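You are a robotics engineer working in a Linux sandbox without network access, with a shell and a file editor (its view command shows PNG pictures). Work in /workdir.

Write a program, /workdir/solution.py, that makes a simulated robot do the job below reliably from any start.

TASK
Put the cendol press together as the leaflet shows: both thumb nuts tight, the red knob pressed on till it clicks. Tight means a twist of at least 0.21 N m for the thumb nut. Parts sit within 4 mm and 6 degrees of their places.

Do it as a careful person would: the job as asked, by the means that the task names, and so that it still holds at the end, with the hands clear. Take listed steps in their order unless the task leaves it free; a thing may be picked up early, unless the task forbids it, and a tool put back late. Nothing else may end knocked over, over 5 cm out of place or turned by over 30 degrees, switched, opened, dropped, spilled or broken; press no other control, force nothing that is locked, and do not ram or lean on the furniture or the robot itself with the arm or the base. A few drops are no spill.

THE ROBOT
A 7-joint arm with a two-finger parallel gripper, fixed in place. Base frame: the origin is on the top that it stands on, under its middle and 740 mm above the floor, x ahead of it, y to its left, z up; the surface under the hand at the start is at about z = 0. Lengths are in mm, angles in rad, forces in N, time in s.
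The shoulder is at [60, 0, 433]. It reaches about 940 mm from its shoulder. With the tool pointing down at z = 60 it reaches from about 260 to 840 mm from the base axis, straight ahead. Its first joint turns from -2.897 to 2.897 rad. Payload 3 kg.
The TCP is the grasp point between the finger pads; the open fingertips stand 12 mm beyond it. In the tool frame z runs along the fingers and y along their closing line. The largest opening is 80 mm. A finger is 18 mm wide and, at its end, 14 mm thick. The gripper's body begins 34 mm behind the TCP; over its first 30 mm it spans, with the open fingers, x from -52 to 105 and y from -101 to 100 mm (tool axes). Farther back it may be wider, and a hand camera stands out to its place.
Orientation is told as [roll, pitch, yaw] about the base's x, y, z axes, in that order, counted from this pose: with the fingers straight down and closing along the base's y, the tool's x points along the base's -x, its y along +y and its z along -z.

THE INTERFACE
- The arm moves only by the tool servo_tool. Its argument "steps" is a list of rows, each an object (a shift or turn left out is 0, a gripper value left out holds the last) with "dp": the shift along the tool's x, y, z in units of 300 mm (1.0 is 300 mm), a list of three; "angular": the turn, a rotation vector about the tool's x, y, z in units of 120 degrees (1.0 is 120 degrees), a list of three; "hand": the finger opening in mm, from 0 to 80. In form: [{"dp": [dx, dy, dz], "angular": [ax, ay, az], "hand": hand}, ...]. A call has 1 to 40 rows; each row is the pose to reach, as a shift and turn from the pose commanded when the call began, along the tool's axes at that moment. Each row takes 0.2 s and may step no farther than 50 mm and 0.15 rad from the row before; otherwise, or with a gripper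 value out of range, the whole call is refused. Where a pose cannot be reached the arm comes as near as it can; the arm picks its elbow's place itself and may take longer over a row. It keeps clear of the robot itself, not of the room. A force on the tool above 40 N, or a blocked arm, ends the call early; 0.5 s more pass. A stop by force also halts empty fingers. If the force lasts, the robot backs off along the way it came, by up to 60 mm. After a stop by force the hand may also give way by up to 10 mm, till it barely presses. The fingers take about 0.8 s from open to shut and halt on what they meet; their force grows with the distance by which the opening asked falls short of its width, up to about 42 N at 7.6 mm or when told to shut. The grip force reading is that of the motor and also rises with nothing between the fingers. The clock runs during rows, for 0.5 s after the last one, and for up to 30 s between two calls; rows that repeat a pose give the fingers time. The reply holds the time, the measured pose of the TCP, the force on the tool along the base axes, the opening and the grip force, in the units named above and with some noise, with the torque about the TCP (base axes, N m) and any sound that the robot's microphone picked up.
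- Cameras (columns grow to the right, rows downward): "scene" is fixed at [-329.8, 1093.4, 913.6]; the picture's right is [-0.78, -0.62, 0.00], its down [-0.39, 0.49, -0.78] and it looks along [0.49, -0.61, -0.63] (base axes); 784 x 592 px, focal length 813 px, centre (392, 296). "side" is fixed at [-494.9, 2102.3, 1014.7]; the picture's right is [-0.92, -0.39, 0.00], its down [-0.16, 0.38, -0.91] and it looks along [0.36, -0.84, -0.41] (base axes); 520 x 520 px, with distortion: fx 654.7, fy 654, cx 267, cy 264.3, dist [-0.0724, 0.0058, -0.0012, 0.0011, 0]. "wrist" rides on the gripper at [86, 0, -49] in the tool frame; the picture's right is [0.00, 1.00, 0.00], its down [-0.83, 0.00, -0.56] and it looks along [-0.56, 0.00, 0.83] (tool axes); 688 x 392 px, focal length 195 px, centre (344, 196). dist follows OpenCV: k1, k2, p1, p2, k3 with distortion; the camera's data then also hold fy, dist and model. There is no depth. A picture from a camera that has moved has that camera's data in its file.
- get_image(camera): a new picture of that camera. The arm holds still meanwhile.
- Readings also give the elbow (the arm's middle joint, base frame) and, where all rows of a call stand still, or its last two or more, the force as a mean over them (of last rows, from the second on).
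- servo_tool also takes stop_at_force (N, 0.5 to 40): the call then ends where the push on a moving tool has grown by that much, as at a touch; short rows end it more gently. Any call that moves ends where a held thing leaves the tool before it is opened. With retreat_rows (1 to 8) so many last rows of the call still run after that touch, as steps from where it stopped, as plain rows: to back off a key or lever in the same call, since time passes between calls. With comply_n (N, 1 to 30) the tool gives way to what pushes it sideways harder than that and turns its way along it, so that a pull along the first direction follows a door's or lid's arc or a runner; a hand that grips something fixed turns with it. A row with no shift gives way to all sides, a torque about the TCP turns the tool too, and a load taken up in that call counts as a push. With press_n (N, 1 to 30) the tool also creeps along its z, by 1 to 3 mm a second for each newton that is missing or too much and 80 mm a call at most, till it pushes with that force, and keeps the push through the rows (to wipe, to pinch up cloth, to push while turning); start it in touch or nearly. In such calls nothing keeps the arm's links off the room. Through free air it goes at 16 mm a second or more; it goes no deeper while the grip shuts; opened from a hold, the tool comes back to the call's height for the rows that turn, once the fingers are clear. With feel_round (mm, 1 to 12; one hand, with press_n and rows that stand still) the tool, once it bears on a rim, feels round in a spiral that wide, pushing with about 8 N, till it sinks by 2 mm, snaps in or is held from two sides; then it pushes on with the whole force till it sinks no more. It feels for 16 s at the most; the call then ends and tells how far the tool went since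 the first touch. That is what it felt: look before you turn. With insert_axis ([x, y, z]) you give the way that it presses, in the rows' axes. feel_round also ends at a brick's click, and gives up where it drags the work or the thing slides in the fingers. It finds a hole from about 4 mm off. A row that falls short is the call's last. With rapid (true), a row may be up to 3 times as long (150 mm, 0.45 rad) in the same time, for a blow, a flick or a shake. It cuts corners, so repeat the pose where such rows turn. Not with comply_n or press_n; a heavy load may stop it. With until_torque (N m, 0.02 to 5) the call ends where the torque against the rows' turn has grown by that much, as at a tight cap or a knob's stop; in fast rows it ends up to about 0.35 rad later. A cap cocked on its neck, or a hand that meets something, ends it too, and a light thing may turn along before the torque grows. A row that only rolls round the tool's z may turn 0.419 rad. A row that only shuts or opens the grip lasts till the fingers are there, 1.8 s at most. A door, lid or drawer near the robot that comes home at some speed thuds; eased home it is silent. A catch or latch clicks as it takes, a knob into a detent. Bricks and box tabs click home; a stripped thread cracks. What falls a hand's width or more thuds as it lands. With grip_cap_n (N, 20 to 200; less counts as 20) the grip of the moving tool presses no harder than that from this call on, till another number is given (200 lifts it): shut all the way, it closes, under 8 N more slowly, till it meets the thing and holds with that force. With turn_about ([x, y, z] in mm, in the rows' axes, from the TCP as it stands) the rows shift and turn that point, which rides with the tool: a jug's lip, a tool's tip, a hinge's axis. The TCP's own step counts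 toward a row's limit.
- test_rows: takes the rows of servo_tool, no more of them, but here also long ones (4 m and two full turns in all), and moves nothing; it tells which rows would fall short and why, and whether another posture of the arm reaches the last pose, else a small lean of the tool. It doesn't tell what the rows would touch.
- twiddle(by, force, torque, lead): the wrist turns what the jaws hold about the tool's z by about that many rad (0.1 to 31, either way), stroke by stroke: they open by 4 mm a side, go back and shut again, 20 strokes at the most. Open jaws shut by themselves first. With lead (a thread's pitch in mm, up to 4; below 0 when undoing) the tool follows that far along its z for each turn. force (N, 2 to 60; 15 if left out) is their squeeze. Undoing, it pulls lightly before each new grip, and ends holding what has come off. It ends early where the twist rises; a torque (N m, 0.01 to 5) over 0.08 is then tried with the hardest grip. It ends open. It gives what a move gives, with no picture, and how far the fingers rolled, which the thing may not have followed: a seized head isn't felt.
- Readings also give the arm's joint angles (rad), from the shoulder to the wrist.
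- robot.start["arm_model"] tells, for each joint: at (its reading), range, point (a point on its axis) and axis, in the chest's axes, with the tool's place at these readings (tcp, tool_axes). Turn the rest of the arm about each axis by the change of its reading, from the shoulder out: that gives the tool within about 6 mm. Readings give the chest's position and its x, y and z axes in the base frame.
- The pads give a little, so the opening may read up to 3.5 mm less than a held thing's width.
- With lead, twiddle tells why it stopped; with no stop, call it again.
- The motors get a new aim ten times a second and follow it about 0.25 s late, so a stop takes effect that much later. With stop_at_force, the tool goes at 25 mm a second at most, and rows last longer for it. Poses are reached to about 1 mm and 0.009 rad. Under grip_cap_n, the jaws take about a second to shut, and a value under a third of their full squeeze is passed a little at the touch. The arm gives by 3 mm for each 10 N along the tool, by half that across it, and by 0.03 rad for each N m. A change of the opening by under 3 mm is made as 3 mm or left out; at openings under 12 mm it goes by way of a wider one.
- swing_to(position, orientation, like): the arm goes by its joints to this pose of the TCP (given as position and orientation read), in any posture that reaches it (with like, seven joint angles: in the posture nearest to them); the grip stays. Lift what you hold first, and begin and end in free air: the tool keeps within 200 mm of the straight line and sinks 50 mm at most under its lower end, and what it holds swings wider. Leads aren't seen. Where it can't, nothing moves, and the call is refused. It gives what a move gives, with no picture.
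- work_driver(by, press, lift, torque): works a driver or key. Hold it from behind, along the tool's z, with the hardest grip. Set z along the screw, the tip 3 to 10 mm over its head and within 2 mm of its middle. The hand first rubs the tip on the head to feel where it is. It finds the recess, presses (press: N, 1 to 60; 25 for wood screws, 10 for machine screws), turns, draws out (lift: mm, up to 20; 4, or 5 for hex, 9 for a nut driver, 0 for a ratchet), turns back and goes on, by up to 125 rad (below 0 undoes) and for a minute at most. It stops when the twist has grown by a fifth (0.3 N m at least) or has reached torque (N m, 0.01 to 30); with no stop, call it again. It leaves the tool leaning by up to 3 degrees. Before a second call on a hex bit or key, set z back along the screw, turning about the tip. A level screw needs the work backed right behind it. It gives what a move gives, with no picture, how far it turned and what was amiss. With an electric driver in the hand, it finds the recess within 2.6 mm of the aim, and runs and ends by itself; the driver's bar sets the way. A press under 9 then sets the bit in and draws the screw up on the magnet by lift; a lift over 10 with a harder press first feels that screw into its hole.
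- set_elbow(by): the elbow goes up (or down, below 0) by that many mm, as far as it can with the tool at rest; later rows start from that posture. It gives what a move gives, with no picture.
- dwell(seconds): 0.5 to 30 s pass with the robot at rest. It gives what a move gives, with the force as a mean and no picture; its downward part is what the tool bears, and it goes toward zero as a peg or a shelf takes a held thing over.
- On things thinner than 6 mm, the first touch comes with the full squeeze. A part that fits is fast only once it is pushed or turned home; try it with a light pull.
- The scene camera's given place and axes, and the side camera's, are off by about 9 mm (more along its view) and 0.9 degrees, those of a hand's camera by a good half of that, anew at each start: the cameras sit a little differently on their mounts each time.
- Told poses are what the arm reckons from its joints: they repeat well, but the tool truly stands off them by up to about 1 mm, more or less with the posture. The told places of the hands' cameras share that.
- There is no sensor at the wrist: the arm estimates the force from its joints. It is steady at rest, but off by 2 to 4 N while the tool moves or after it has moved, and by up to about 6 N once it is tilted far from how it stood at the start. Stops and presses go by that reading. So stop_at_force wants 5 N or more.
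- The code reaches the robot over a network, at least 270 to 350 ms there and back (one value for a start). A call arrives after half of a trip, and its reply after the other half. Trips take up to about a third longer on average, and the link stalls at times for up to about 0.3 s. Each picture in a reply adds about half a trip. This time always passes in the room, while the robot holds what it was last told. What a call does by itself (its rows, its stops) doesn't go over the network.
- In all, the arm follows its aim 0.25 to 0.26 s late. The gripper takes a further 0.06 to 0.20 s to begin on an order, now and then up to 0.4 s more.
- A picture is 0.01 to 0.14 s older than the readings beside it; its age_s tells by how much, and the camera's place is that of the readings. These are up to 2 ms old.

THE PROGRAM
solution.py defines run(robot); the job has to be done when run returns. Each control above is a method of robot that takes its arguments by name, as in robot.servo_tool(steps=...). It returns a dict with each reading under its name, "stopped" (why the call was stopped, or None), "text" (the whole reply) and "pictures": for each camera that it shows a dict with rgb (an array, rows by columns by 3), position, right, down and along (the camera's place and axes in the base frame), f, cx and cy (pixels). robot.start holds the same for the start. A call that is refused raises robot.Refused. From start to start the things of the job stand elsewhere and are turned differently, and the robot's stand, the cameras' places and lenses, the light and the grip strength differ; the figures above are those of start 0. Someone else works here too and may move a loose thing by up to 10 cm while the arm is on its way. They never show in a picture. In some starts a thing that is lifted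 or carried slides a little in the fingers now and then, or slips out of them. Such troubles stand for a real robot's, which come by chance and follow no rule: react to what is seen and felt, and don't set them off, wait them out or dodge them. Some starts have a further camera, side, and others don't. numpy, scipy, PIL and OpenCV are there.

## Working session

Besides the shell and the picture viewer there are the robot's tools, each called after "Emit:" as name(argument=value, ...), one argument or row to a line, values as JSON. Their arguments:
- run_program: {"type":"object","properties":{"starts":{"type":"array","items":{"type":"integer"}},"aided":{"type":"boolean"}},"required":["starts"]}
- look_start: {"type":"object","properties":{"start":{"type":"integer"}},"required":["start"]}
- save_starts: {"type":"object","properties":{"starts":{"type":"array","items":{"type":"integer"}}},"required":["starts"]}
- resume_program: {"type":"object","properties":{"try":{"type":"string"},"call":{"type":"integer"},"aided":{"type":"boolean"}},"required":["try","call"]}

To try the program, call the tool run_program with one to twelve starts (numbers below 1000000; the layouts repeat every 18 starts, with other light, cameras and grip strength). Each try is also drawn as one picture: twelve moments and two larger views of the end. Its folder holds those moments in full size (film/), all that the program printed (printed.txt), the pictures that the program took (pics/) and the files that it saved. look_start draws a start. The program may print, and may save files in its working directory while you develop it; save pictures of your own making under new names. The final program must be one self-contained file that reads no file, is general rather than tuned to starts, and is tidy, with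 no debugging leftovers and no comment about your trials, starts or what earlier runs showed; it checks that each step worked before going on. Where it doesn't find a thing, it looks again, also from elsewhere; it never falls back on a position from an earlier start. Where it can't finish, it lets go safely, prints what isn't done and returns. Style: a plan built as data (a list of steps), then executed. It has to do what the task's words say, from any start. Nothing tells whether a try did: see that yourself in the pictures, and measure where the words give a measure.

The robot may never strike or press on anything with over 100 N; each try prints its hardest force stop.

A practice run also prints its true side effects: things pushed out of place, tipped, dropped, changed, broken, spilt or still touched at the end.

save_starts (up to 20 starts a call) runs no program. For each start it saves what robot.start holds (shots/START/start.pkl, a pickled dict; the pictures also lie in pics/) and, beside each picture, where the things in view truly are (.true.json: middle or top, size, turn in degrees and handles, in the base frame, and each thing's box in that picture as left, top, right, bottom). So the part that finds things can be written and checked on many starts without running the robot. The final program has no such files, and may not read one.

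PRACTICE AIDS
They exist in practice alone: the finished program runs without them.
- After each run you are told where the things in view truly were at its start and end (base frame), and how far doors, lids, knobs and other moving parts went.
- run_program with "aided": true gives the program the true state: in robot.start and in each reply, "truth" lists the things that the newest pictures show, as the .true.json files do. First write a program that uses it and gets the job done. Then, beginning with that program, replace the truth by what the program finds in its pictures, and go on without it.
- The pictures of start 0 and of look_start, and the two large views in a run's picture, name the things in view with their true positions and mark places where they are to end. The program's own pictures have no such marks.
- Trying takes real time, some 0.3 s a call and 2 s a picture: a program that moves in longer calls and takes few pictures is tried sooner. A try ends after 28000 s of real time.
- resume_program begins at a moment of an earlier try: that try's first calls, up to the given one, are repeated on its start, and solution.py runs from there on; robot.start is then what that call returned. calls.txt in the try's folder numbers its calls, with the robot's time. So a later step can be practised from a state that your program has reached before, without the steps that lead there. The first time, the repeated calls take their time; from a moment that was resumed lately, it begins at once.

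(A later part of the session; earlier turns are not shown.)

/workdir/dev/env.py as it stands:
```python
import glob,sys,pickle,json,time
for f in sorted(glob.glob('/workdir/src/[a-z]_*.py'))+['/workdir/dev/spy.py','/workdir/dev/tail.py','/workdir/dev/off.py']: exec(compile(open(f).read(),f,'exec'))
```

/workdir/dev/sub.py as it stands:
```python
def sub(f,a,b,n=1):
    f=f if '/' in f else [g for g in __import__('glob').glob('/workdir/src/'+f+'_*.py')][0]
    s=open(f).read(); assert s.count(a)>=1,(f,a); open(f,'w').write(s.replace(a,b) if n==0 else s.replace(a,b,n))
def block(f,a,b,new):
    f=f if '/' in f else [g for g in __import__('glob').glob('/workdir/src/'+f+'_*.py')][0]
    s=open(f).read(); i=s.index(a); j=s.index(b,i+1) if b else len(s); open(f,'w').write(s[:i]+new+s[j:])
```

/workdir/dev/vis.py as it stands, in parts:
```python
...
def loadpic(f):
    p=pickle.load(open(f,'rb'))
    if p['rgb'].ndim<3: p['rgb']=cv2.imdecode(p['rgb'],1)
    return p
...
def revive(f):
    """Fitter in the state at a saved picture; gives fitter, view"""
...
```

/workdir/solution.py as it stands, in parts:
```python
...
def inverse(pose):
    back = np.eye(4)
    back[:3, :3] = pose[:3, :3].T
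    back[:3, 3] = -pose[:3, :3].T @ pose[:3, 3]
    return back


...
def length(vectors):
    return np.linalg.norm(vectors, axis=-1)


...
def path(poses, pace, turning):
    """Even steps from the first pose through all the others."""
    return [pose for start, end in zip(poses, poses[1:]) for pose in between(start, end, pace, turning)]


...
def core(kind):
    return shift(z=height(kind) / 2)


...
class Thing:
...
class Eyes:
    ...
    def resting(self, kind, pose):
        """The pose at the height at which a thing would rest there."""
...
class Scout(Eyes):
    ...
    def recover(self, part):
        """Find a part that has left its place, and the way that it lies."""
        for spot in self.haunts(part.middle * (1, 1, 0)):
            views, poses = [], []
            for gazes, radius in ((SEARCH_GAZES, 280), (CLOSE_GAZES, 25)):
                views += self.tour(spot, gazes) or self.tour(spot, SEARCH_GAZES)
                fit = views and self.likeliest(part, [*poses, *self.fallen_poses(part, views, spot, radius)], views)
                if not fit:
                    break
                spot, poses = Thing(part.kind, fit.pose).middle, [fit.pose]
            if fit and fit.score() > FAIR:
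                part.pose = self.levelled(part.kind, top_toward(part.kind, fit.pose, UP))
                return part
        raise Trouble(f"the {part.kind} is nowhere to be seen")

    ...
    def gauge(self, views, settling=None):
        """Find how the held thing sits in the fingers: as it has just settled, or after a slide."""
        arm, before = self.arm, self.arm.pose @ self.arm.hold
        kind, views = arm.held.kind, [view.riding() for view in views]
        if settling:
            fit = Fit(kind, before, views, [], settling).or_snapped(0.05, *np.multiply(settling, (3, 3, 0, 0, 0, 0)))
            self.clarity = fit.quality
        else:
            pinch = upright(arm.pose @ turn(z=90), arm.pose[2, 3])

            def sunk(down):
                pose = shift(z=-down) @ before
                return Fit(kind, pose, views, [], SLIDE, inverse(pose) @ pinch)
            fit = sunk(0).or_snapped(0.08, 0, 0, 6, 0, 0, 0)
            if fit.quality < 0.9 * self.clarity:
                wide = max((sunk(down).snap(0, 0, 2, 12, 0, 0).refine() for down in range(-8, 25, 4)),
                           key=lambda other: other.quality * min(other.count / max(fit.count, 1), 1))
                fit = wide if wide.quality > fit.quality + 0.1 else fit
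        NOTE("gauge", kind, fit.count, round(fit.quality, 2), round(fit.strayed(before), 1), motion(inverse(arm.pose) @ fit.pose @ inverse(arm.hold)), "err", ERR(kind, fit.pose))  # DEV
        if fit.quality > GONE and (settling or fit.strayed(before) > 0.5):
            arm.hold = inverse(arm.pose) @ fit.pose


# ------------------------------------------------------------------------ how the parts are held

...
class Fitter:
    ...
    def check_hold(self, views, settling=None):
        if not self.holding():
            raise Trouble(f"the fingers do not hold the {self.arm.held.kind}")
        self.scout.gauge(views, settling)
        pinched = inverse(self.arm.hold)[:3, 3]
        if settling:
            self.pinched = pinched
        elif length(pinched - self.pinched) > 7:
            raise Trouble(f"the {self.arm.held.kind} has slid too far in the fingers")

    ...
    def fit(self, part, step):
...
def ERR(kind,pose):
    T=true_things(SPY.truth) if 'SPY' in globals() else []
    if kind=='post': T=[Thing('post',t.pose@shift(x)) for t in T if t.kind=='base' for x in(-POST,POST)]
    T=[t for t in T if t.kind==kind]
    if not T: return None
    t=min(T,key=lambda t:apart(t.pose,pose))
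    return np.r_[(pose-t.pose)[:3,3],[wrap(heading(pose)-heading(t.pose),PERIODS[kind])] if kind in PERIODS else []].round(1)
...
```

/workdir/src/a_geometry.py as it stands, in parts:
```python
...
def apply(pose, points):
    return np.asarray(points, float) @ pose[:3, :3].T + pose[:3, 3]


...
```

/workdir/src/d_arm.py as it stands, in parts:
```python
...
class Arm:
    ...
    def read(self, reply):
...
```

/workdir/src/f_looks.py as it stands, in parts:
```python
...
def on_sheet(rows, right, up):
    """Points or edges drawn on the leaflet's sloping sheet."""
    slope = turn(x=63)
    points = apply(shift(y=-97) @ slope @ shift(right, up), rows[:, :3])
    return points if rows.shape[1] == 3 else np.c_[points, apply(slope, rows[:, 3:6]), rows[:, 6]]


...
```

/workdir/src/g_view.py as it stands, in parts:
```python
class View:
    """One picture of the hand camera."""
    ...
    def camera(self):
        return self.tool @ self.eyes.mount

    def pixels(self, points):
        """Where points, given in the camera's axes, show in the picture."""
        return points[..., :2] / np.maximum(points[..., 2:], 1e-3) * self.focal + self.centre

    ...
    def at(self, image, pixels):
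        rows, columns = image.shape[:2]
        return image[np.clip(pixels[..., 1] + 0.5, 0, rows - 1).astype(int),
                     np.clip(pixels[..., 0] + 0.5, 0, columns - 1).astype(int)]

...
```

```bash
cd /workdir && cat > /tmp/e.py <<'E'
import sys; sys.path.insert(0,'dev')
from sub import *
sub('i','''        """Find how the held thing sits in the fingers: as it has just settled, or after a slide."""''',
'''        """Find how the held thing sits in the fingers, as it has just settled or after a slide;
        false if it no longer shows there."""''')
sub('i','''            arm.hold = inverse(arm.pose) @ fit.pose

''','''            arm.hold = inverse(arm.pose) @ fit.pose
        return fit.quality > 0.45 * self.clarity

''')
sub('i','''                spot, poses = Thing(part.kind, fit.pose).middle, [fit.pose]
''','''                spot = Thing(part.kind, fit.pose).middle
                poses = [fit.pose, self.resting(part.kind, fit.pose @ core(part.kind))]
''')
sub('k','''        self.scout.gauge(views, settling)
        pinched''','''        shows = self.scout.gauge(views, settling)
        pinched''')
sub('k','elif length(pinched - self.pinched) > 7:','elif not shows or length(pinched - self.pinched) > 7:')
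E
python3 /tmp/e.py; cat > dev/final.sh <<'E'
#!/bin/bash
cd /workdir; cat src/[a-z]_*.py | grep -v '# DEV$' > solution.py; python3 -m py_compile solution.py && wc -l solution.py; grep -n 'NOTE\|ERR(\|DEV' solution.py
E
chmod +x dev/final.sh; dev/final.sh; cat src/c_kinematics.py src/f_looks.py src/g_view.py
```

```text
2013 solution.py
# ------------------------------------------------------------------------------- the arm's build

SHOULDER = np.array([60.0, 0.0, 433.0])
UPPER_ARM = np.array([82.5, 0.0, 316.0])
FOREARM = np.array([-82.5, 0.0, 384.0])
WRIST_TO_TCP = np.array([-88.0, 0.0, 207.0])
JOINT_RANGE = np.array([[-2.862, 2.862], [-1.728, 1.728], [-2.862, 2.862], [0.105, 3.010],
                        [-2.862, 2.862], [-0.576, 3.124], [-3.648, 2.077]])
JOINT_EASE = np.array([0.6, 0.4, 0.6, 0.2, 0.5, 0.25, 0.5])
CAMERA = np.array([85.0, 0.0, -49.0])
MAST = np.array([-190.0, 170.0])    # on the robot's stand, behind the shoulder
DOWN = turn(y=180)


def about(axis, angles):
    """Rotation matrices about y or z."""
    a, b = {"z": (0, 1), "y": (2, 0)}[axis]
    matrices = np.tile(np.eye(3), np.shape(angles) + (1, 1))
    matrices[..., a, a] = matrices[..., b, b] = np.cos(angles)
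    matrices[..., b, a] = np.sin(angles)
    matrices[..., a, b] = -np.sin(angles)
    return matrices


def shoulder_gaps(points, axis):
    """How far points are from the arm's own shoulder, which lies along an axis."""
    points, axis = points - SHOULDER, axis[..., None, :]
    return length(points - np.clip((points * axis).sum(-1), -75, 75)[..., None] * axis) - 72


class Linkage:
    """The arm in one posture, or in many at once."""
    # Spheres that cover the forearm and the wrist: how far back and aside each lies, and its radius.
    FORE = np.array([(0, 0, 58), (0, 70, 55), (70, 80, 45), (140, 60, 45), (210, 20, 58)])
    WRIST = np.array([(165, 0, 54), (205, 0, 54), (245, 0, 54)])
    RADII = np.r_[FORE[:, 2], WRIST[:, 2]]

    def __init__(self, joints):
        self.joints = joints
        self.frames = list(accumulate(map(about, "zyzyzyz", joints.T), np.matmul))
        self.axes = [frame[..., 2 - i % 2] for i, frame in enumerate(self.frames)]
        self.elbow = SHOULDER + self.frames[2] @ UPPER_ARM
        self.wrist = self.elbow + self.frames[3] @ FOREARM
        self.tcp = self.wrist + self.frames[5] @ WRIST_TO_TCP

    def spheres(self):
        return np.concatenate(
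            [origin[..., None, :] + table[:, :2] @ np.stack([-along, self.axes[5]], -2)
             for origin, along, table in ((self.wrist, self.axes[4], self.FORE),
                                          (self.tcp, self.axes[6], self.WRIST))], -2)

    def own_gap(self):
        """The room between the wrist and the shoulder, or the elbow and the mast if that is less."""
        return np.minimum((shoulder_gaps(self.spheres(), self.axes[1]) - self.RADII).min(-1),
                          length(self.elbow[..., :2] - MAST) - 130)

    def steering(self):
        """The least joint motion for each shift and turn of the tool, as the robot's servo takes it."""
        points = [SHOULDER] * 3 + [self.elbow, self.wrist, self.wrist, self.tcp]
        effect = np.stack([np.c_[np.cross(axis, self.tcp - point), axis]
                           for axis, point in zip(self.axes, points)], 1)
        return effect @ np.linalg.inv(effect.swapaxes(1, 2) @ effect + 1e-6 * np.eye(6))

    def strain(self):
        """How awkward each posture is: near the joints' ends, near the robot, or hard to steer."""
        room = np.minimum(self.joints - JOINT_RANGE[:, 0], JOINT_RANGE[:, 1] - self.joints)
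        upper, gap = self.elbow - SHOULDER, self.own_gap()
        sideways = (upper * unit(np.cross(UP, self.tcp - SHOULDER))).sum(1)
        strain = (4 * (np.maximum(1 - room / JOINT_EASE, 0) ** 2).sum(1) + (sideways / 90) ** 2
                  + 0.1 * self.joints[:, 2] ** 2 + 0.2 * self.joints[:, 4] ** 2
                  + 30 / np.clip(gap, 1, 30) - 1 + ((55 * self.steering()[..., :3]) ** 2).sum((1, 2)))
        good = (room > 0.02).all(1) & (upper[:, 2] > -40) & (abs(sideways) < 190) & (gap > 6)
        return np.where(good, strain, np.inf)


def forward(joints):
    """The tool's pose in a posture."""
    links = Linkage(joints)
    pose = shift(*links.tcp)
    pose[:3, :3] = links.frames[6]
    return pose


def servoed(joints, poses):
    """Where postures end if the tool goes straight from pose to pose, and their worst strain."""
    links, worst = Linkage(joints), np.zeros(len(joints))
    for pose in poses[:1] + path(poses, 12, 5):
        spin = np.cross(links.frames[6], pose[:3, :3], axis=-2).sum(-1) / 2
        error = np.c_[pose[:3, 3] - links.tcp, spin]
        links = Linkage(links.joints + np.einsum("nij,nj->ni", links.steering(), error))
        worst = np.maximum(worst, links.strain())
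    return links.joints, worst


def postures(pose):
    """Joint angles that reach a pose, with the strain of each, the easiest first."""
    q7 = np.tile(np.linspace(*JOINT_RANGE[6], 240), 2)
    branch = np.repeat([1, -1], 240)
    last = pose[:3, :3] @ about("z", -q7)
    span = pose[:3, 3] - last @ WRIST_TO_TCP - SHOULDER
    a, b = length(UPPER_ARM), length(FOREARM)
    kink = np.arctan2(UPPER_ARM[0], UPPER_ARM[2]) - np.arctan2(FOREARM[0], FOREARM[2])
    with np.errstate(invalid="ignore"):
        q4 = kink + np.arccos((length(span) ** 2 - a * a - b * b) / (2 * a * b))
        in_fore = about("y", -q4) @ UPPER_ARM + FOREARM
        in_last = np.einsum("nji,nj->ni", last, span)
        q6 = (branch * np.arccos(in_fore[:, 2] / np.hypot(in_last[:, 0], in_last[:, 2]))
              - np.arctan2(in_last[:, 0], in_last[:, 2]))
    bent = np.einsum("nij,nj->ni", about("y", q6), in_last)
    q5 = wrap(np.arctan2(0, in_fore[:, 0]) - np.arctan2(bent[:, 1], bent[:, 0]), 2 * np.pi)
    upper = last @ about("y", -q6) @ about("z", -q5) @ about("y", -q4)
    found = []
    for sign in (1, -1):
        found.append(np.c_[np.arctan2(sign * upper[:, 1, 2], sign * upper[:, 0, 2]),
                           sign * np.arccos(np.clip(upper[:, 2, 2], -1, 1)),
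                           np.arctan2(sign * upper[:, 2, 1], -sign * upper[:, 2, 0]),
                           q4, q5, wrap(q6, 2 * np.pi), q7])
    joints = np.vstack(found)
    joints = joints[((joints > JOINT_RANGE[:, 0]) & (joints < JOINT_RANGE[:, 1])).all(1)]
    strain = Linkage(joints).strain()
    order = np.argsort(strain)[:np.isfinite(strain).sum()]
    return joints[order], strain[order]


def leaned_out(pose):
    """The pose, leaned away from the robot until the arm need not fold up to reach it."""
    axis = unit(np.cross(UP, pose[:3, 3] - SHOULDER))
    for angle in range(0, 45, 3):
        leaned = shift(*pose[:3, 3]) @ turn(*(angle * axis)) @ shift(*-pose[:3, 3]) @ pose
        shoulder = apply(inverse(leaned), SHOULDER)
        if length(WRIST_TO_TCP + (length(shoulder[:2]), 0, shoulder[2])) > 240:
            break
    return leaned


@lru_cache(maxsize=None)
def hand_solids(opening):
    """The hand with its camera and fingers, in the tool's axes."""
    solids = [Box((-21, 21), (-102, 102), (-34, -50)), Box((-25, 25), (-104, 104), (-50, -72)),
              Box((-31, 31), (-102, 102), (-72, -112)), Box((-48, 48), (-98, 98), (-112, -150)),
              Box((-56, -22), (-18, 18), (-43, -85)),
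              Box((0, 66), (-5, 5), (-5, 5), shift(31, 0, -97) @ turn(y=-23)),
              Box((-13, 13), (-13, 13), (-13, 13), shift(98, 0, -67) @ turn(y=-34))]
    for side in (-1, 1):
        face = side * opening / 2
        solids += [Box((-9, 9), (face, face + side * 14), (12, -6)),
                   Box((-10, 10), (face + side * 9, face + side * 20), (-6, -14)),
                   Box((-11, 11), (face + side * 13, face + side * 26), (-14, -34))]
    return solids


@lru_cache(maxsize=None)
def hand_skin(opening):
    return np.vstack([solid.skin(5 if solid.half.max() < 40 else 8 if solid.pose[2, 3] > -70 else 14)
                      for solid in hand_solids(opening)])


# ------------------------------------------------------------------------ what the things look like
# An edge is a set of rows: a point, the edge's direction, and for the flank of a cylinder how far
# the outline lies beside that point.

def rim(radius, z, x=0.0):
    points = ring(radius, z, max(14, int(1.8 * radius)))
    return np.c_[points + (x, 0, 0), unit(np.cross(UP, points)), np.zeros(len(points))]


def flank(radius, low, high, x=0.0):
    return np.array([[x, 0, z, 0, 0, 1, side * radius] for side in (-1, 1)
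                     for z in np.linspace(low, high, int((high - low) / 5) + 3)])


def oblong(x, y, z, corner, step=5):
    rows = [[t, side * y, z, 1, 0, 0, 0] for side in (-1, 1)
            for t in np.linspace(corner - x, x - corner, int(2 * x / step))]
    rows += [[side * x, t, z, 0, 1, 0, 0] for side in (-1, 1)
             for t in np.linspace(corner - y, y - corner, max(10, int(2 * y / step)))]
    return np.array(rows, float)


def on_sheet(rows, right, up):
    """Points or edges drawn on the leaflet's sloping sheet."""
    slope = turn(x=63)
    points = apply(shift(y=-97) @ slope @ shift(right, up), rows[:, :3])
    return points if rows.shape[1] == 3 else np.c_[points, apply(slope, rows[:, 3:6]), rows[:, 6]]


def spots(xs, ys, z):
    return np.array([(a * x, b * y, z) for x, y, a, b in product(xs, ys, (-1, 1), (-1, 1))], float)


EDGE_LISTS = {
    "base": [oblong(99.8, 59.8, 17.7, 6), rim(37.9, 23)] + [
        edge for x in (-POST, POST)
        for edge in (rim(9.9, 70, x), flank(9.8, 25, 66, x), flank(3.8, 80, 174, x))],
    "post": [flank(3.9, 120, 150), flank(3.9, 154, 164), flank(3.9, 166, 176), rim(3.9, POST_TOP)],
    "bowl": [rim(52.2, 40.7)],
    "cradle": [oblong(92, 29.1, 8, 8), rim(22.6, 7.5), rim(4.5, 7.6, -POST), rim(4.5, 7.6, POST)],
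    "spacer": [rim(9.9, 74), rim(4.3, 74), flank(9.8, 4, 70), rim(9.9, 0)],
    "sieve": [rim(29.2, 21), rim(25, 20), flank(29, 9, 19), rim(28.8, 7), rim(21.5, 0)],
    "barrel": [rim(21, 60), rim(24.1, 60), flank(24.2, 6, 56), rim(24.1, 0.6)],
    "plunger": [rim(20.5, 14.4), rim(20.5, 0), flank(3.9, 18, 136), flank(2.5, 140, 146)],
    "lid": [rim(26.8, 16), rim(4.3, 16), rim(4.3, 0), rim(26.9, 6.3), rim(20, 0), flank(26.8, 8, 14)],
    "yoke": [oblong(92, 14.1, 12, 6), oblong(92, 13.9, 0, 6)] + [
        rim(4.5, 11.6, x) for x in (-POST, 0, POST)],
    "nut": [rim(14.6, 16), rim(4, 16), flank(14.8, 7, 14), rim(14.8, 5.3), rim(8, 0), rim(4, 0)],
    "knob": [rim(19.9, 25.6), rim(19.8, 13.7), flank(19.8, 15, 24), rim(14, 31), rim(10.5, 0),
             flank(10.5, 1, 9), rim(2.6, 0)],
    "ribbed tray": [oblong(120, 130, 14, 20, 10)],
    "blue tray": [oblong(128.2, 128.2, 14, 20, 10)],
    "leaflet": [on_sheet(oblong(210, 148.5, 0, 5, 14), 0, 153.5),
                on_sheet(oblong(45.5, 28, 0, 3), 151.5, 50)],
}
EDGES = {kind: np.vstack(edges) for kind, edges in EDGE_LISTS.items()}

# Ranges of hue, saturation and brightness, with the table taken as grey of brightness 1.
COLOURS = {
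    "green": ((125, 155), (0.15, 0.6), (0.4, 1.05)),
    "blue": ((200, 228), (0.16, 0.5), (0.45, 1.2)),
    "red": ((-10, 9), (0.42, 1), (0.4, 2)),
    "brass": ((33, 56), (0.48, 1), (0.35, 2.5)),
    "wood": ((19, 28), (0.45, 0.75), (0.35, 1.3)),
    "beige": ((25, 42), (0.19, 0.36), (0.45, 1.25)),
    "cream": ((22, 46), (0.11, 0.26), (0.9, 2)),
    "white": ((-60, 50), (0.03, 0.13), (1.05, 2.5)),
    "steel": ((-80, 40), (0.025, 0.1), (0.6, 2)),
    "black": ((-90, 270), (0, 0.36), (0, 0.45)),
    "dark": ((-90, 270), (0, 1), (0, 0.38)),
}

# Each thing's colour, with points that show it and points round the thing that do not.
PATCHES = {
    "base": ("green", spots((15, 50, 90), (20, 50), 18), oblong(112, 72, 18, 20, 40)[:, :3]),
    "bowl": ("cream", np.r_[ring(46, 39, 14), ring(22, 30, 6)], ring(60, 41, 14)),
    "cradle": ("steel", spots((30, 58, 85), (8, 22), 8),
               np.r_[oblong(101, 38, 8, 12, 40)[:, :3], ring(8, 6, 8)]),
    "spacer": ("black", np.r_[ring(6, 72, 6), ring(5, 40, 4), ring(6, 4, 6)], ring(16, 74, 14)),
    "sieve": ("brass", np.r_[ring(25, 19, 12), ring(12, 15, 4)], ring(36, 21, 12)),
    "barrel": ("dark", np.r_[ring(16, 60, 10), ring(6, 60, 3)], ring(24, 60, 14)),
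    "plunger": ("white", ring(15, 14, 10), ring(28, 14, 10)),
    "lid": ("green", np.r_[ring(22, 15, 10), ring(11, 15, 5)], ring(34, 16, 12)),
    "yoke": ("wood", spots((12, 38, 62, 86), (8,), 11), oblong(101, 24, 12, 10, 40)[:, :3]),
    "nut": ("brass", ring(9.5, 15, 8), ring(21, 16, 10)),
    "knob": ("red", np.r_[ring(15, 24, 8), ring(5, 28, 3)], ring(27, 25, 10)),
    "ribbed tray": ("beige", np.r_[spots((30, 70, 108), (119,), 6), spots((108,), (25, 75), 6),
                                   spots((20, 55), (35,), 4) + (0, 65, 0)],
                    np.r_[oblong(132, 142, 12, 20, 60)[:, :3],
                          spots((35, 60, 80), (15,), 27) - (0, 22, 0),
                          spots((15, 45, 80), (5,), 31) - (0, 95, 0)]),
    "blue tray": ("blue", spots((40, 116), (40, 116), 6), oblong(141, 141, 12, 20, 60)[:, :3]),
    "leaflet": ("white", on_sheet(np.r_[spots((8, 94, 108, 196), (30, 60), 0),
                                        spots((20, 90, 200), (3,), 0) - (0, 140, 0)], 0, 153),
                on_sheet(np.r_[oblong(222, 160, 0, 20, 40)[:, :3],
                               spots((12, 36), (8, 20), 0) + (151, -103, 0)], 0, 153)),
}
# The same for tall parts that lie on their sides, along y.
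LYING_PATCHES = {
    "spacer": ("black", spots((4,), (6, 18, 30), 10), oblong(19, 48, 10, 12, 12)[:, :3]),
    "barrel": ("steel", spots((6, 17), (7, 21), 24), oblong(38, 48, 24, 15, 12)[:, :3]),
    "plunger": ("steel", np.r_[spots((1,), (8, 24, 40, 56), 17), spots((6, 15), (3,), 22) + (0, 67, 0)],
                spots((13,), (8, 24, 40), 17)),
}


class View:
    """One picture of the hand camera."""

    def __init__(self, picture, eyes):
        self.eyes, arm = eyes, eyes.arm
        self.tool = told_pose(picture) @ inverse(eyes.told_mount)
        self.opening = round(arm.width)
        self.focal = picture["f"]
        self.centre = np.array([picture["cx"], picture["cy"]]) - 0.5
        self.rgb = cv2.GaussianBlur(picture["rgb"].astype(np.float32), (0, 0), 0.6)
        self.load = [Thing(arm.held.kind, self.tool @ arm.hold)] if arm.held else []
        self.tints = {}
        self.mask()

    def camera(self):
        return self.tool @ self.eyes.mount

    def pixels(self, points):
        """Where points, given in the camera's axes, show in the picture."""
        return points[..., :2] / np.maximum(points[..., 2:], 1e-3) * self.focal + self.centre

    def mask(self):
        """Mark where the picture is free of the hand, also of its load, and also of the stand."""
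        def without(mask, solids, pose):
            for solid in solids:
                points = apply(inverse(self.camera()) @ pose, solid.skin(20))
                points = points[points[:, 2] > 25]
                if len(points) > 2:
                    cv2.fillConvexPoly(mask, cv2.convexHull(self.pixels(points).astype(int)), 0)
            return cv2.erode(mask, np.ones((5, 5), np.uint8))
        frame = np.pad(np.ones(np.subtract(self.rgb.shape[:2], 6), np.uint8), 3)
        self.free = without(frame, hand_solids(self.opening), self.tool)
        self.open = self.free
        for load in self.load:
            self.open = without(self.open.copy(), SOLIDS[load.kind], load.pose)
        self.table = without(self.open.copy(), SOLIDS["stand"], np.eye(4))

    def riding(self):
        """The view as if taken from where the hand is now, which is true of what the hand holds."""
        view = copy(self)
        view.tool, view.load = self.eyes.arm.pose, []
        return view

    def at(self, image, pixels):
        rows, columns = image.shape[:2]
        return image[np.clip(pixels[..., 1] + 0.5, 0, rows - 1).astype(int),
                     np.clip(pixels[..., 0] + 0.5, 0, columns - 1).astype(int)]

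    def tint(self, colour, points):
        """How well the picture has a colour at points of the room, and which of them it shows."""
        if colour not in self.tints:
            hsv = cv2.cvtColor(cv2.blur(self.rgb, (3, 3)) / self.eyes.grey, cv2.COLOR_RGB2HSV)
            hsv[..., 0] = wrap(hsv[..., 0] - 90) + 90
            low, high = np.array(COLOURS[colour], np.float32).T
            soft = np.array([6, 0.3 * low[1] + 0.005, 0.12], np.float32)
            self.tints[colour] = np.clip(1 + np.minimum(hsv - low, high - hsv) / soft, 0, 1).prod(-1)
        pixels = self.pixels(apply(inverse(self.camera()), points))
        shown = self.at(self.table if colour in ("black", "dark") else self.open, pixels)
        return self.at(self.tints[colour], pixels) * shown, shown

    def steps(self, pixels, normals, reach):
        """How sharply the colour changes across edges, each half pixel from -reach to reach."""
        offsets = np.arange(-reach - 0.5, reach + 0.6, 0.5)
        spots = (pixels[:, None] + normals[:, None] * offsets[:, None]).astype(np.float32)
        along = (normals[:, None, ::-1] * (1, -1)).astype(np.float32)
        strips = [cv2.remap(self.rgb, spots + side * along, None, cv2.INTER_CUBIC,
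                            borderMode=cv2.BORDER_REPLICATE) for side in (-1, 0, 1)]
        colour = sum(strips) / 3
        change = length(colour[:, 2:] - colour[:, :-2]) - 0.4 * length(strips[2] - strips[0])[:, 1:-1]
        return offsets[1:-1], np.maximum(change, 0) / (colour.mean((1, 2))[:, None] + 20)


def told_pose(picture):
    pose = shift(*picture["position"])
    axes = np.c_[picture["right"], picture["down"], picture["along"]]
    pose[:3, :3] = Rotation.from_matrix(axes).as_matrix()
    return pose


def hidden(points, eye, things, margin):
    """Which of the points lie behind one of the things."""
    ways = np.r_[1:14:1, 14:22:2, 22:260:5]
    span = length(eye - points)[:, None]
    rays = points[:, None] + unit(eye - points)[:, None] * np.minimum(ways, span)[..., None]
    behind = np.zeros(len(points), bool)
    for thing in things:
        if thing.kind not in UNREAL:
            behind |= thing.distance(rays, 2.0).min(1) < margin
    return behind


class Outline:
    """The edge points of a thing that one view shows."""

    def __init__(self, kind, pose, view, blockers):
        self.view = view
        points, ways, beside = np.split(EDGES[kind], (3, 6), axis=1)
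        eye = view.camera()[:3, 3]
        toward = (apply(inverse(pose), eye) - points) * (1, 1, 0)
        near = np.minimum(abs(beside) / length(toward)[:, None], 1)
        points = (points + abs(beside) * near * unit(toward)
                  + beside * np.sqrt(1 - near ** 2) * np.cross(UP, unit(toward)))
        placed = apply(pose, points)
        seen = apply(inverse(view.camera()), placed)
        shown = ((near[:, 0] < 0.8) & (seen[:, 2] > 20) & (view.at(view.free, view.pixels(seen)) > 0)
                 & (length(np.cross(unit(placed - eye), ways @ pose[:3, :3].T)) > 0.2)
                 & (placed[:, 2] > 2))
        shown[shown] = ~hidden(placed[shown], eye, [Thing(kind, pose)], -0.3)
        shown[shown] = ~hidden(placed[shown], eye, blockers + view.load, 1.2)
        self.points, self.ways, self.index = points[shown], ways[shown], np.flatnonzero(shown)

    def project(self, pose):
        local = inverse(self.view.camera()) @ pose
        seen = apply(local, self.points)
        pixels = self.view.pixels(seen)
        ways = unit(self.view.pixels(seen + 0.1 * self.ways @ local[:3, :3].T) - pixels)
        normals = ways[:, ::-1] * (1, -1)
        slope = np.c_[normals, -(normals * seen[:, :2]).sum(1) / seen[:, 2]]
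        slope *= self.view.focal / seen[:, 2:]
        own = slope @ local[:3, :3]
        self.by_thing = np.c_[own, np.radians(np.cross(self.points, own))]
        self.by_camera = -np.c_[slope, np.radians(np.cross(seen, slope))]
        return pixels, normals

    def misses(self, pose, reach):
        """How far from each point the picture has an edge, in pixels, and how distinct that is."""
        offsets, steps = self.view.steps(*self.project(pose), reach + 0.5)
        before, step, after = steps[:, :-2], steps[:, 1:-1], steps[:, 2:]
        peaks = np.where((step >= before) & (step > after), step, 0)
        best = (np.sqrt(peaks) * np.exp(-0.7 * (offsets[1:-1] / reach) ** 2)).argmax(1)
        before, step, after, peak = (values[np.arange(len(best)), best]
                                     for values in (before, step, after, peaks))
        between = 0.25 * (after - before) / np.maximum(2 * step - before - after, 1e-6)
        return (offsets[1:-1][best] + np.clip(between, -0.25, 0.25),
                np.clip((peak - 0.025) / 0.09, 0, 1))

    def votes(self, pose, moves):
        """How much edge the points would lie on after each of several small moves."""
        pixels, normals = self.project(pose)
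        moved = moves @ self.by_thing.T
        reach = min(np.ceil(abs(moved).max()) + 1, 60)
        steps = self.view.steps(pixels, normals, reach)[1]
        strength = steps / (steps + 0.15)
        columns = np.round(2 * (np.clip(moved, -reach, reach) + reach)).astype(int)
        return strength[np.arange(len(pixels)), columns].sum(1)
```

Emit:
run_program(
  starts=[51,52,53],
)

```text
start 51: the program ran to its end; ended at 1552 s after 803 calls; force stops 0; side effects: none; picture: runs/055_start51/film.png
truly, at the start (base frame, mm): press base middle [347.0, -103.0, 89.0], turned 58.0 degrees; enamel bowl middle [509.0, 21.0, 24.0], turned -135.0 degrees; spacer middle [247.0, -266.0, 41.0], turned -135.0 degrees; spacer middle [140.0, -371.0, 41.0], turned -135.0 degrees; cradle plate middle [126.0, -249.0, 23.0], turned -135.0 degrees; yoke bar middle [74.0, -197.0, 25.0], turned -135.0 degrees; sieve cup middle [514.0, 217.0, 15.0], turned -135.0 degrees; barrel middle [627.0, 104.0, 34.0], turned -135.0 degrees; plunger middle [535.0, 134.0, 78.0], turned -147.0 degrees; barrel lid middle [456.0, 159.0, 12.0], turned -135.0 degrees; thumb nut middle [214.0, -298.0, 12.0], turned -135.0 degrees; thumb nut middle [174.0, -338.0, 12.0], turned -135.0 degrees; palm knob middle [371.0, 116.0, 20.0], turned -18.0 degrees; cendol press leaflet middle [510.0, -259.0, 133.0], turned -132.0 degrees; draining tray middle [509.0, 106.0, 7.0], turned -135.0 degrees
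truly, at the end (base frame, mm): press base middle [348.0, -103.0, 89.0], turned 58.0 degrees; enamel bowl middle [348.0, -101.0, 38.0], turned -139.0 degrees; spacer middle [307.0, -166.0, 115.0], turned -129.0 degrees; spacer middle [388.0, -38.0, 115.0], turned -69.0 degrees; cradle plate middle [347.0, -103.0, 74.0], turned -122.0 degrees; yoke bar middle [348.0, -102.0, 158.0], turned 58.0 degrees; sieve cup middle [348.0, -103.0, 82.0], turned 52.0 degrees; barrel middle [348.0, -102.0, 112.0], turned -78.0 degrees; plunger middle [348.0, -102.0, 156.0], turned 162.0 degrees; barrel lid middle [348.0, -102.0, 144.0], turned -169.0 degrees; thumb nut middle [307.0, -167.0, 172.0], turned 138.0 degrees; thumb nut middle [388.0, -38.0, 172.0], turned 25.0 degrees; palm knob middle [348.0, -102.0, 238.0], turned 59.0 degrees; cendol press leaflet middle [510.0, -259.0, 133.0], turned -132.0 degrees; ribbed tray middle [141.0, -265.0, 10.0], turned -135.0 degrees; draining tray middle [509.0, 106.0, 7.0], turned -135.0 degrees
The bowl is in place.
The cradle is in place.
The spacer is in place.
The spacer is in place.
The sieve is in place.
The barrel is in place.
The plunger is in place.
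The lid is in place.
Attempt 1 at the yoke: the yoke has slid too far in the fingers.
The yoke is in place.
The nut is in place.
The nut is in place.
The knob is in place.
The press is assembled.

start 52: the program ran to its end; ended at 1560 s after 773 calls; force stops 0; side effects: none; picture: runs/055_start52/film.png
truly, at the start (base frame, mm): press base middle [303.0, 274.0, 89.0], turned 169.0 degrees; enamel bowl middle [345.0, 475.0, 24.0], turned -90.0 degrees; spacer middle [360.0, 85.0, 41.0], turned -90.0 degrees; spacer middle [360.0, -65.0, 41.0], turned -90.0 degrees; cradle plate middle [263.0, 10.0, 23.0], turned -90.0 degrees; yoke bar middle [190.0, 10.0, 25.0], turned -90.0 degrees; sieve cup middle [210.0, 617.0, 15.0], turned -90.0 degrees; barrel middle [370.0, 617.0, 34.0], turned -90.0 degrees; plunger middle [290.0, 617.0, 78.0], turned -90.0 degrees; barrel lid middle [186.0, 449.0, 12.0], turned -69.0 degrees; thumb nut middle [360.0, 38.0, 12.0], turned -90.0 degrees; thumb nut middle [360.0, -18.0, 12.0], turned -90.0 degrees; palm knob middle [307.0, 563.0, 20.0], turned -92.0 degrees; cendol press leaflet middle [543.0, 352.0, 133.0], turned -90.0 degrees; draining tray middle [285.0, 535.0, 7.0], turned -90.0 degrees
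truly, at the end (base frame, mm): press base middle [303.0, 273.0, 89.0], turned 168.0 degrees; enamel bowl middle [303.0, 274.0, 38.0], turned -170.0 degrees; spacer middle [377.0, 258.0, 115.0], turned -31.0 degrees; spacer middle [228.0, 289.0, 115.0], turned -62.0 degrees; cradle plate middle [303.0, 272.0, 74.0], turned 169.0 degrees; yoke bar middle [302.0, 273.0, 158.0], turned -12.0 degrees; sieve cup middle [303.0, 273.0, 82.0], turned -152.0 degrees; barrel middle [303.0, 273.0, 112.0], turned -171.0 degrees; plunger middle [303.0, 273.0, 156.0], turned -53.0 degrees; barrel lid middle [303.0, 273.0, 144.0], turned -75.0 degrees; thumb nut middle [377.0, 258.0, 172.0], turned -67.0 degrees; thumb nut middle [228.0, 288.0, 172.0], turned -31.0 degrees; palm knob middle [303.0, 273.0, 238.0], turned -158.0 degrees; cendol press leaflet middle [543.0, 352.0, 133.0], turned -90.0 degrees; draining tray middle [285.0, 535.0, 7.0], turned -90.0 degrees; ribbed tray middle [285.0, 10.0, 10.0], turned -90.0 degrees
The bowl is in place.
The cradle is in place.
The spacer is in place.
The spacer is in place.
The sieve is in place.
The barrel is in place.
The plunger is in place.
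The lid is in place.
The yoke is in place.
The nut is in place.
The nut is in place.
The knob is in place.
The press is assembled.

start 53: the program ran to its end; ended at 1629 s after 801 calls; force stops 0; side effects: none; picture: runs/055_start53/film.png
truly, at the start (base frame, mm): press base middle [383.0, -16.0, 89.0], turned -136.0 degrees; enamel bowl middle [604.0, 86.0, 24.0], turned -130.0 degrees; spacer middle [330.0, -176.0, 41.0], turned -13.0 degrees; spacer middle [178.0, -274.0, 41.0], turned -74.0 degrees; cradle plate middle [193.0, -179.0, 23.0], turned -135.0 degrees; yoke bar middle [141.0, -127.0, 25.0], turned -135.0 degrees; sieve cup middle [594.0, 282.0, 15.0], turned -130.0 degrees; barrel middle [715.0, 178.0, 34.0], turned -130.0 degrees; plunger middle [655.0, 230.0, 78.0], turned -130.0 degrees; barrel lid middle [566.0, 190.0, 12.0], turned -43.0 degrees; thumb nut middle [266.0, -214.0, 12.0], turned 167.0 degrees; thumb nut middle [242.0, -267.0, 12.0], turned -135.0 degrees; palm knob middle [498.0, 106.0, 20.0], turned -124.0 degrees; draining tray middle [598.0, 171.0, 7.0], turned -130.0 degrees; green napkin middle [762.0, 355.0, 15.0], its own corners [[727.0, 361.0, 1.0], [731.0, 400.0, 30.0], [761.0, 442.0, 3.0], [778.0, 235.0, 1.0]], 29% lying open
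truly, at the end (base frame, mm): press base middle [383.0, -16.0, 89.0], turned -136.0 degrees; enamel bowl middle [384.0, -17.0, 38.0], turned -178.0 degrees; spacer middle [329.0, -68.0, 115.0], turned -20.0 degrees; spacer middle [438.0, 36.0, 115.0], turned -11.0 degrees; cradle plate middle [384.0, -16.0, 74.0], turned -136.0 degrees; yoke bar middle [383.0, -16.0, 158.0], turned 43.0 degrees; sieve cup middle [384.0, -16.0, 82.0], turned 146.0 degrees; barrel middle [384.0, -16.0, 112.0], turned -27.0 degrees; plunger middle [384.0, -16.0, 156.0], turned 131.0 degrees; barrel lid middle [384.0, -16.0, 144.0], turned -78.0 degrees; thumb nut middle [328.0, -68.0, 172.0], turned -9.0 degrees; thumb nut middle [438.0, 36.0, 172.0], turned -37.0 degrees; palm knob middle [384.0, -16.0, 238.0], turned 163.0 degrees; cendol press leaflet middle [582.0, -221.0, 133.0], turned -135.0 degrees; ribbed tray middle [209.0, -195.0, 10.0], turned -135.0 degrees; draining tray middle [598.0, 171.0, 7.0], turned -130.0 degrees
The bowl is in place.
The cradle is in place.
The spacer is in place.
The spacer is in place.
The sieve is in place.
The barrel is in place.
The plunger is in place.
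The lid is in place.
The yoke is in place.
The nut is in place.
The nut is in place.
Attempt 1 at the knob: the knob has slid too far in the fingers.
The knob is in place.
The press is assembled.
```

View /workdir/runs/055_start53/film.png

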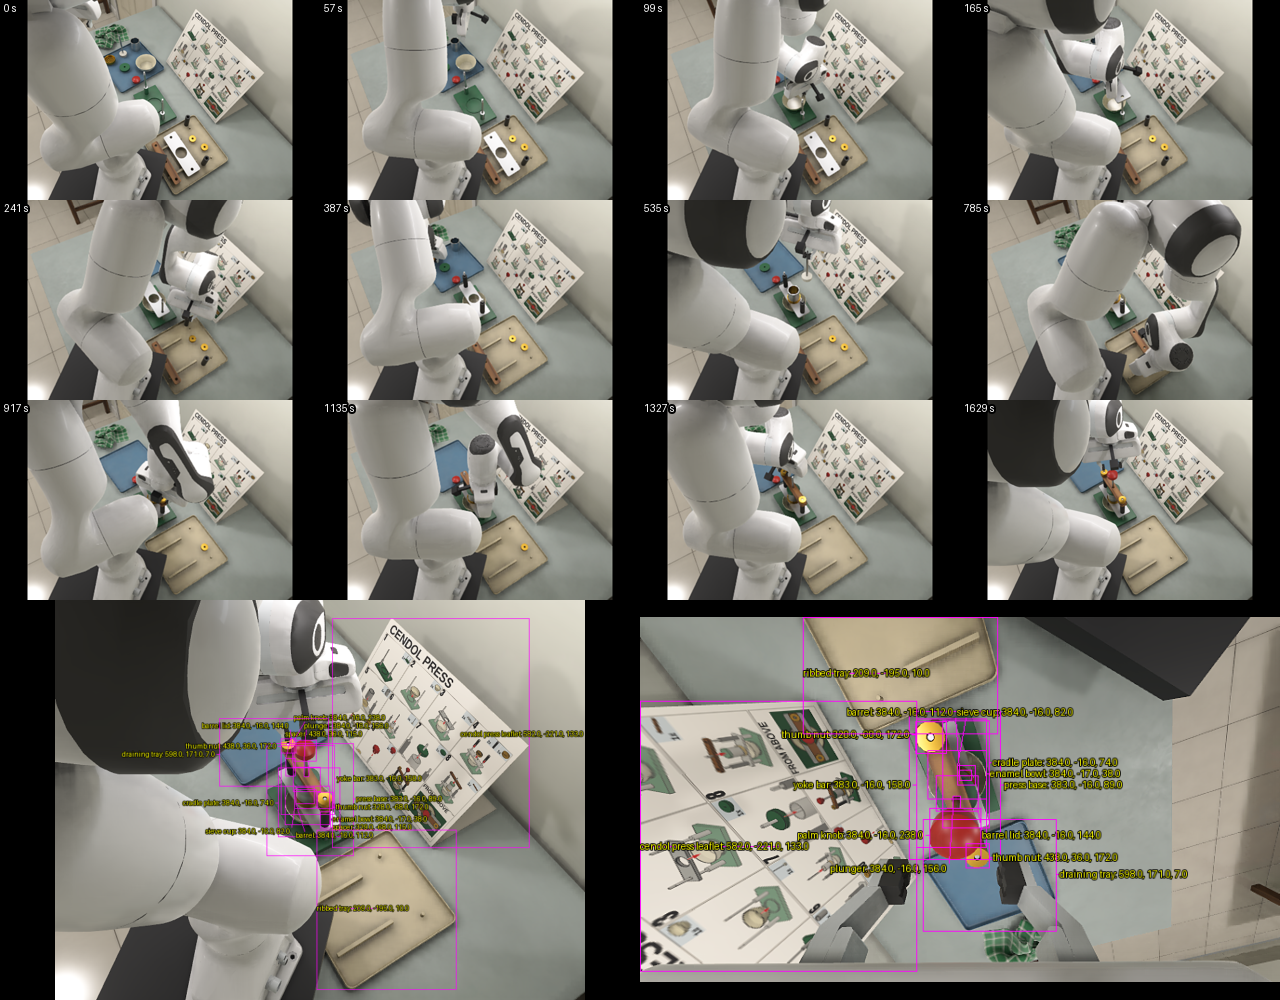

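```bash
cd /workdir; cp solution.py dev/safe_055.py; ls runs/055_start53 runs/055_start53/film; ls runs/055_start53/pics | wc -l; tail -30 runs/055_start53/calls.txt | cut -c1-220; df -h /workdir | tail -1
```

```text
runs/055_start53:
calls.txt
film
film.png
pics
printed.txt
solution.py

runs/055_start53/film:
00_0s.png
01_57s.png
02_99s.png
03_165s.png
04_241s.png
05_387s.png
06_535s.png
07_785s.png
08_917s.png
09_1135s.png
10_1327s.png
11_1629s.png
366
771 1588.6 s servo_tool
772 1593.3 s servo_tool
773 1593.7 s get_image
774 1596.5 s swing_to
775 1597.8 s servo_tool
776 1599.5 s servo_tool
777 1599.8 s get_image
778 1601.9 s servo_tool
779 1602.2 s get_image
780 1604.2 s servo_tool
781 1605.6 s servo_tool
782 1606.6 s servo_tool
783 1607.6 s servo_tool
784 1607.9 s get_image
785 1609.1 s servo_tool
786 1612.0 s servo_tool
787 1612.3 s get_image
788 1613.9 s servo_tool
789 1615.3 s servo_tool
790 1616.7 s servo_tool
791 1618.1 s servo_tool
792 1619.5 s servo_tool
793 1620.9 s servo_tool
794 1622.2 s servo_tool
795 1623.3 s servo_tool
796 1624.5 s servo_tool
797 1626.1 s servo_tool
798 1626.5 s get_image
799 1627.1 s get_image
800 1628.6 s servo_tool
/dev/vda        252G  6.3G   75G   8% /
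```

```bash
cd /workdir && python3 -c "
import cv2,numpy as np
ims=[cv2.imread(f'runs/055_start{s}/film/00_0s.png') for s in (51,52,53)]
print(ims[0].shape)
cv2.imwrite('/tmp/l.png',np.hstack(ims))
"; ls *.png dev/*.png 2>/dev/null | head -30
```

```text
(400, 640, 3)
```

```bash
cd /workdir && cat dev/vis.py | head -60; ls runs/050_start12 | head -30
```

```text
exec(open('/workdir/dev/env.py').read())
from PIL import Image,ImageDraw
class FakeArm:
    held=None; hold=None; width=80
    others=Pilot.others
def loadpic(f):
    p=pickle.load(open(f,'rb'))
    if p['rgb'].ndim<3: p['rgb']=cv2.imdecode(p['rgb'],1)
    return p
def rundir(s): return sorted(glob.glob(f'/workdir/runs/02[123]_start{s}'))[-1]
def reading_pose(r):
    class R: start=r
    return Arm(R).pose
def alltruth(pics):
    th={}
    for p in pics:
        for t in p['truth']: th[(t['name'],round(t['centre'][0]/25+.3),round(t['centre'][1]/25+.3)) if t['name'] in('spacer','thumb nut') else t['name']]=t
    out=[]
    for t in true_things(th.values()):
        if not any(o.kind==t.kind and apart(o.pose,t.pose)<5 for o in out): out.append(t)
    return out
def overlay(view,items,scale=3,crop=None,miss=True):
    """items: (Outline,pose)"""
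    im=Image.fromarray(np.clip(view.rgb*1.25,0,255).astype('u1')).resize((688*scale,392*scale),Image.BICUBIC); d=ImageDraw.Draw(im); P=[]
    for o,pose in items:
        if not len(o.points): continue
        px,n=o.project(pose); P.append(px)
        for p in (px+.5)*scale: d.rectangle([p[0]-1,p[1]-1,p[0]+1,p[1]+1],fill=(255,0,255))
    if crop and P:
        P=np.vstack(P); c=(P.min(0)+P.max(0))/2; im=im.crop(tuple(int(v*scale) for v in (c[0]-crop[0]/2,c[1]-crop[1]/2,c[0]+crop[0]/2,c[1]+crop[1]/2)))
    return im
def sheet(ims,cols,out='/workdir/v/a.png'):
    w=max(i.width for i in ims);h=max(i.height for i in ims)
    W=Image.new('RGB',(w*cols,h*((len(ims)+cols-1)//cols)))
    for i,im in enumerate(ims): W.paste(im,((i%cols)*w,(i//cols)*h))
    W.save(out)
def setup(s,d=None):
    fs=sorted(glob.glob((d or rundir(s))+'/*.pkl')); fs=[f for f in fs if 'scene' not in f]
    pics=[loadpic(f) for f in fs]
    class R: start=pickle.load(open(f'/workdir/shots/{s}/start.pkl','rb'))
    arm=Pilot(R); eyes=Eyes(arm); views=[]
    for p,f in zip(pics,fs):
        arm.width=p['reading']['width']; v=View(p,eyes); v.tag=f.split('/')[-1][:-4]; v.pic=p; views.append(v)
    return arm,eyes,views,alltruth(pics)
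def six(p): return np.r_[p[:3,3],np.degrees(rotation_vector(p))]

def revive(f):
    """Fitter in the state at a saved picture; gives fitter, view"""
    f=sorted(glob.glob(f))[-1]; p=loadpic(f)
    class R: start=dict(p['reading'],pictures={'wrist':p})
    F=Fitter(R); a=F.arm; s=F.scout; s.told_mount=p['told']; s.mount=p['mount']; s.grey=p['grey']
    a.things=[Thing(*t) for t in p['things']]; a.hold=p['hold']; a.held=None if p['held'] is None else a.things[p['held']]
    if len(a.things)>2: s.base=one(a.things,'base')
    v=View(p,s); v.pic=p; v.tag=f.split('/')[-1][:-4]
    return F,v
004_survey_tour.pkl
006_survey_tour.pkl
008_survey_tour.pkl
010_survey_tour.pkl
012_survey_tour.pkl
014_survey_tour.pkl
016_survey_tour.pkl
018_survey_tour.pkl
021_survey_tour.pkl
023_survey_tour.pkl
025_survey_tour.pkl
027_survey_tour.pkl
029_survey_tour.pkl
031_survey_tour.pkl
035_bowl_approach.pkl
037_bowl_approach.pkl
040_bowl_approach.pkl
042_bowl_shut_on.pkl
046_bowl_fit.pkl
051_bowl_side_views.pkl
053_bowl_side_views.pkl
061_bowl_thread.pkl
070_bowl_thread.pkl
076_bowl_side_views.pkl
078_bowl_side_views.pkl
083_cradle_approach.pkl
085_cradle_approach.pkl
088_cradle_approach.pkl
090_cradle_shut_on.pkl
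094_cradle_fit.pkl
```

```bash
cd /workdir && cat > /tmp/leaf.py <<'E'
exec(open('/workdir/dev/vis.py').read())
out=[]
for run in ('050_start12','050_start4'):
    F,v=revive(f'/workdir/runs/{run}/*bowl_fit.pkl')
    leaf=one(F.arm.things,'leaflet')
    X,Y=np.meshgrid(np.linspace(-210,210,1100),np.linspace(302,5,778))
    P=apply(leaf.pose,on_sheet(np.c_[X.ravel(),Y.ravel(),0*X.ravel()],0,0))
    best=np.zeros(len(P)); img=np.zeros((len(P),3))
    for f in sorted(glob.glob(f'/workdir/runs/{run}/*.pkl')):
        p=loadpic(f)
        if p['held'] is not None: continue
        F.arm.held=None; F.arm.width=p['reading']['width']; w=View(p,F.scout)
        c=apply(inverse(w.camera()),P); px=w.pixels(c)
        ok=(w.at(w.open,px)>0)&(c[:,2]>20)
        g=px.reshape(778,1100,2); a=np.gradient(g,axis=0); b=np.gradient(g,axis=1)
        res=(abs(a[...,0]*b[...,1]-a[...,1]*b[...,0])).ravel()*ok
        col=cv2.remap(p['rgb'],g.astype(np.float32),None,cv2.INTER_CUBIC).reshape(-1,3)
        m=res>best*1.15; img[m]=col[m]; best[m]=res[m]
    out.append(img.reshape(778,1100,3))
Image.fromarray(np.vstack(out).astype('u1')).save('/workdir/v/leaf.png')
E
python3 /tmp/leaf.py
```

```text
(no output)
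```

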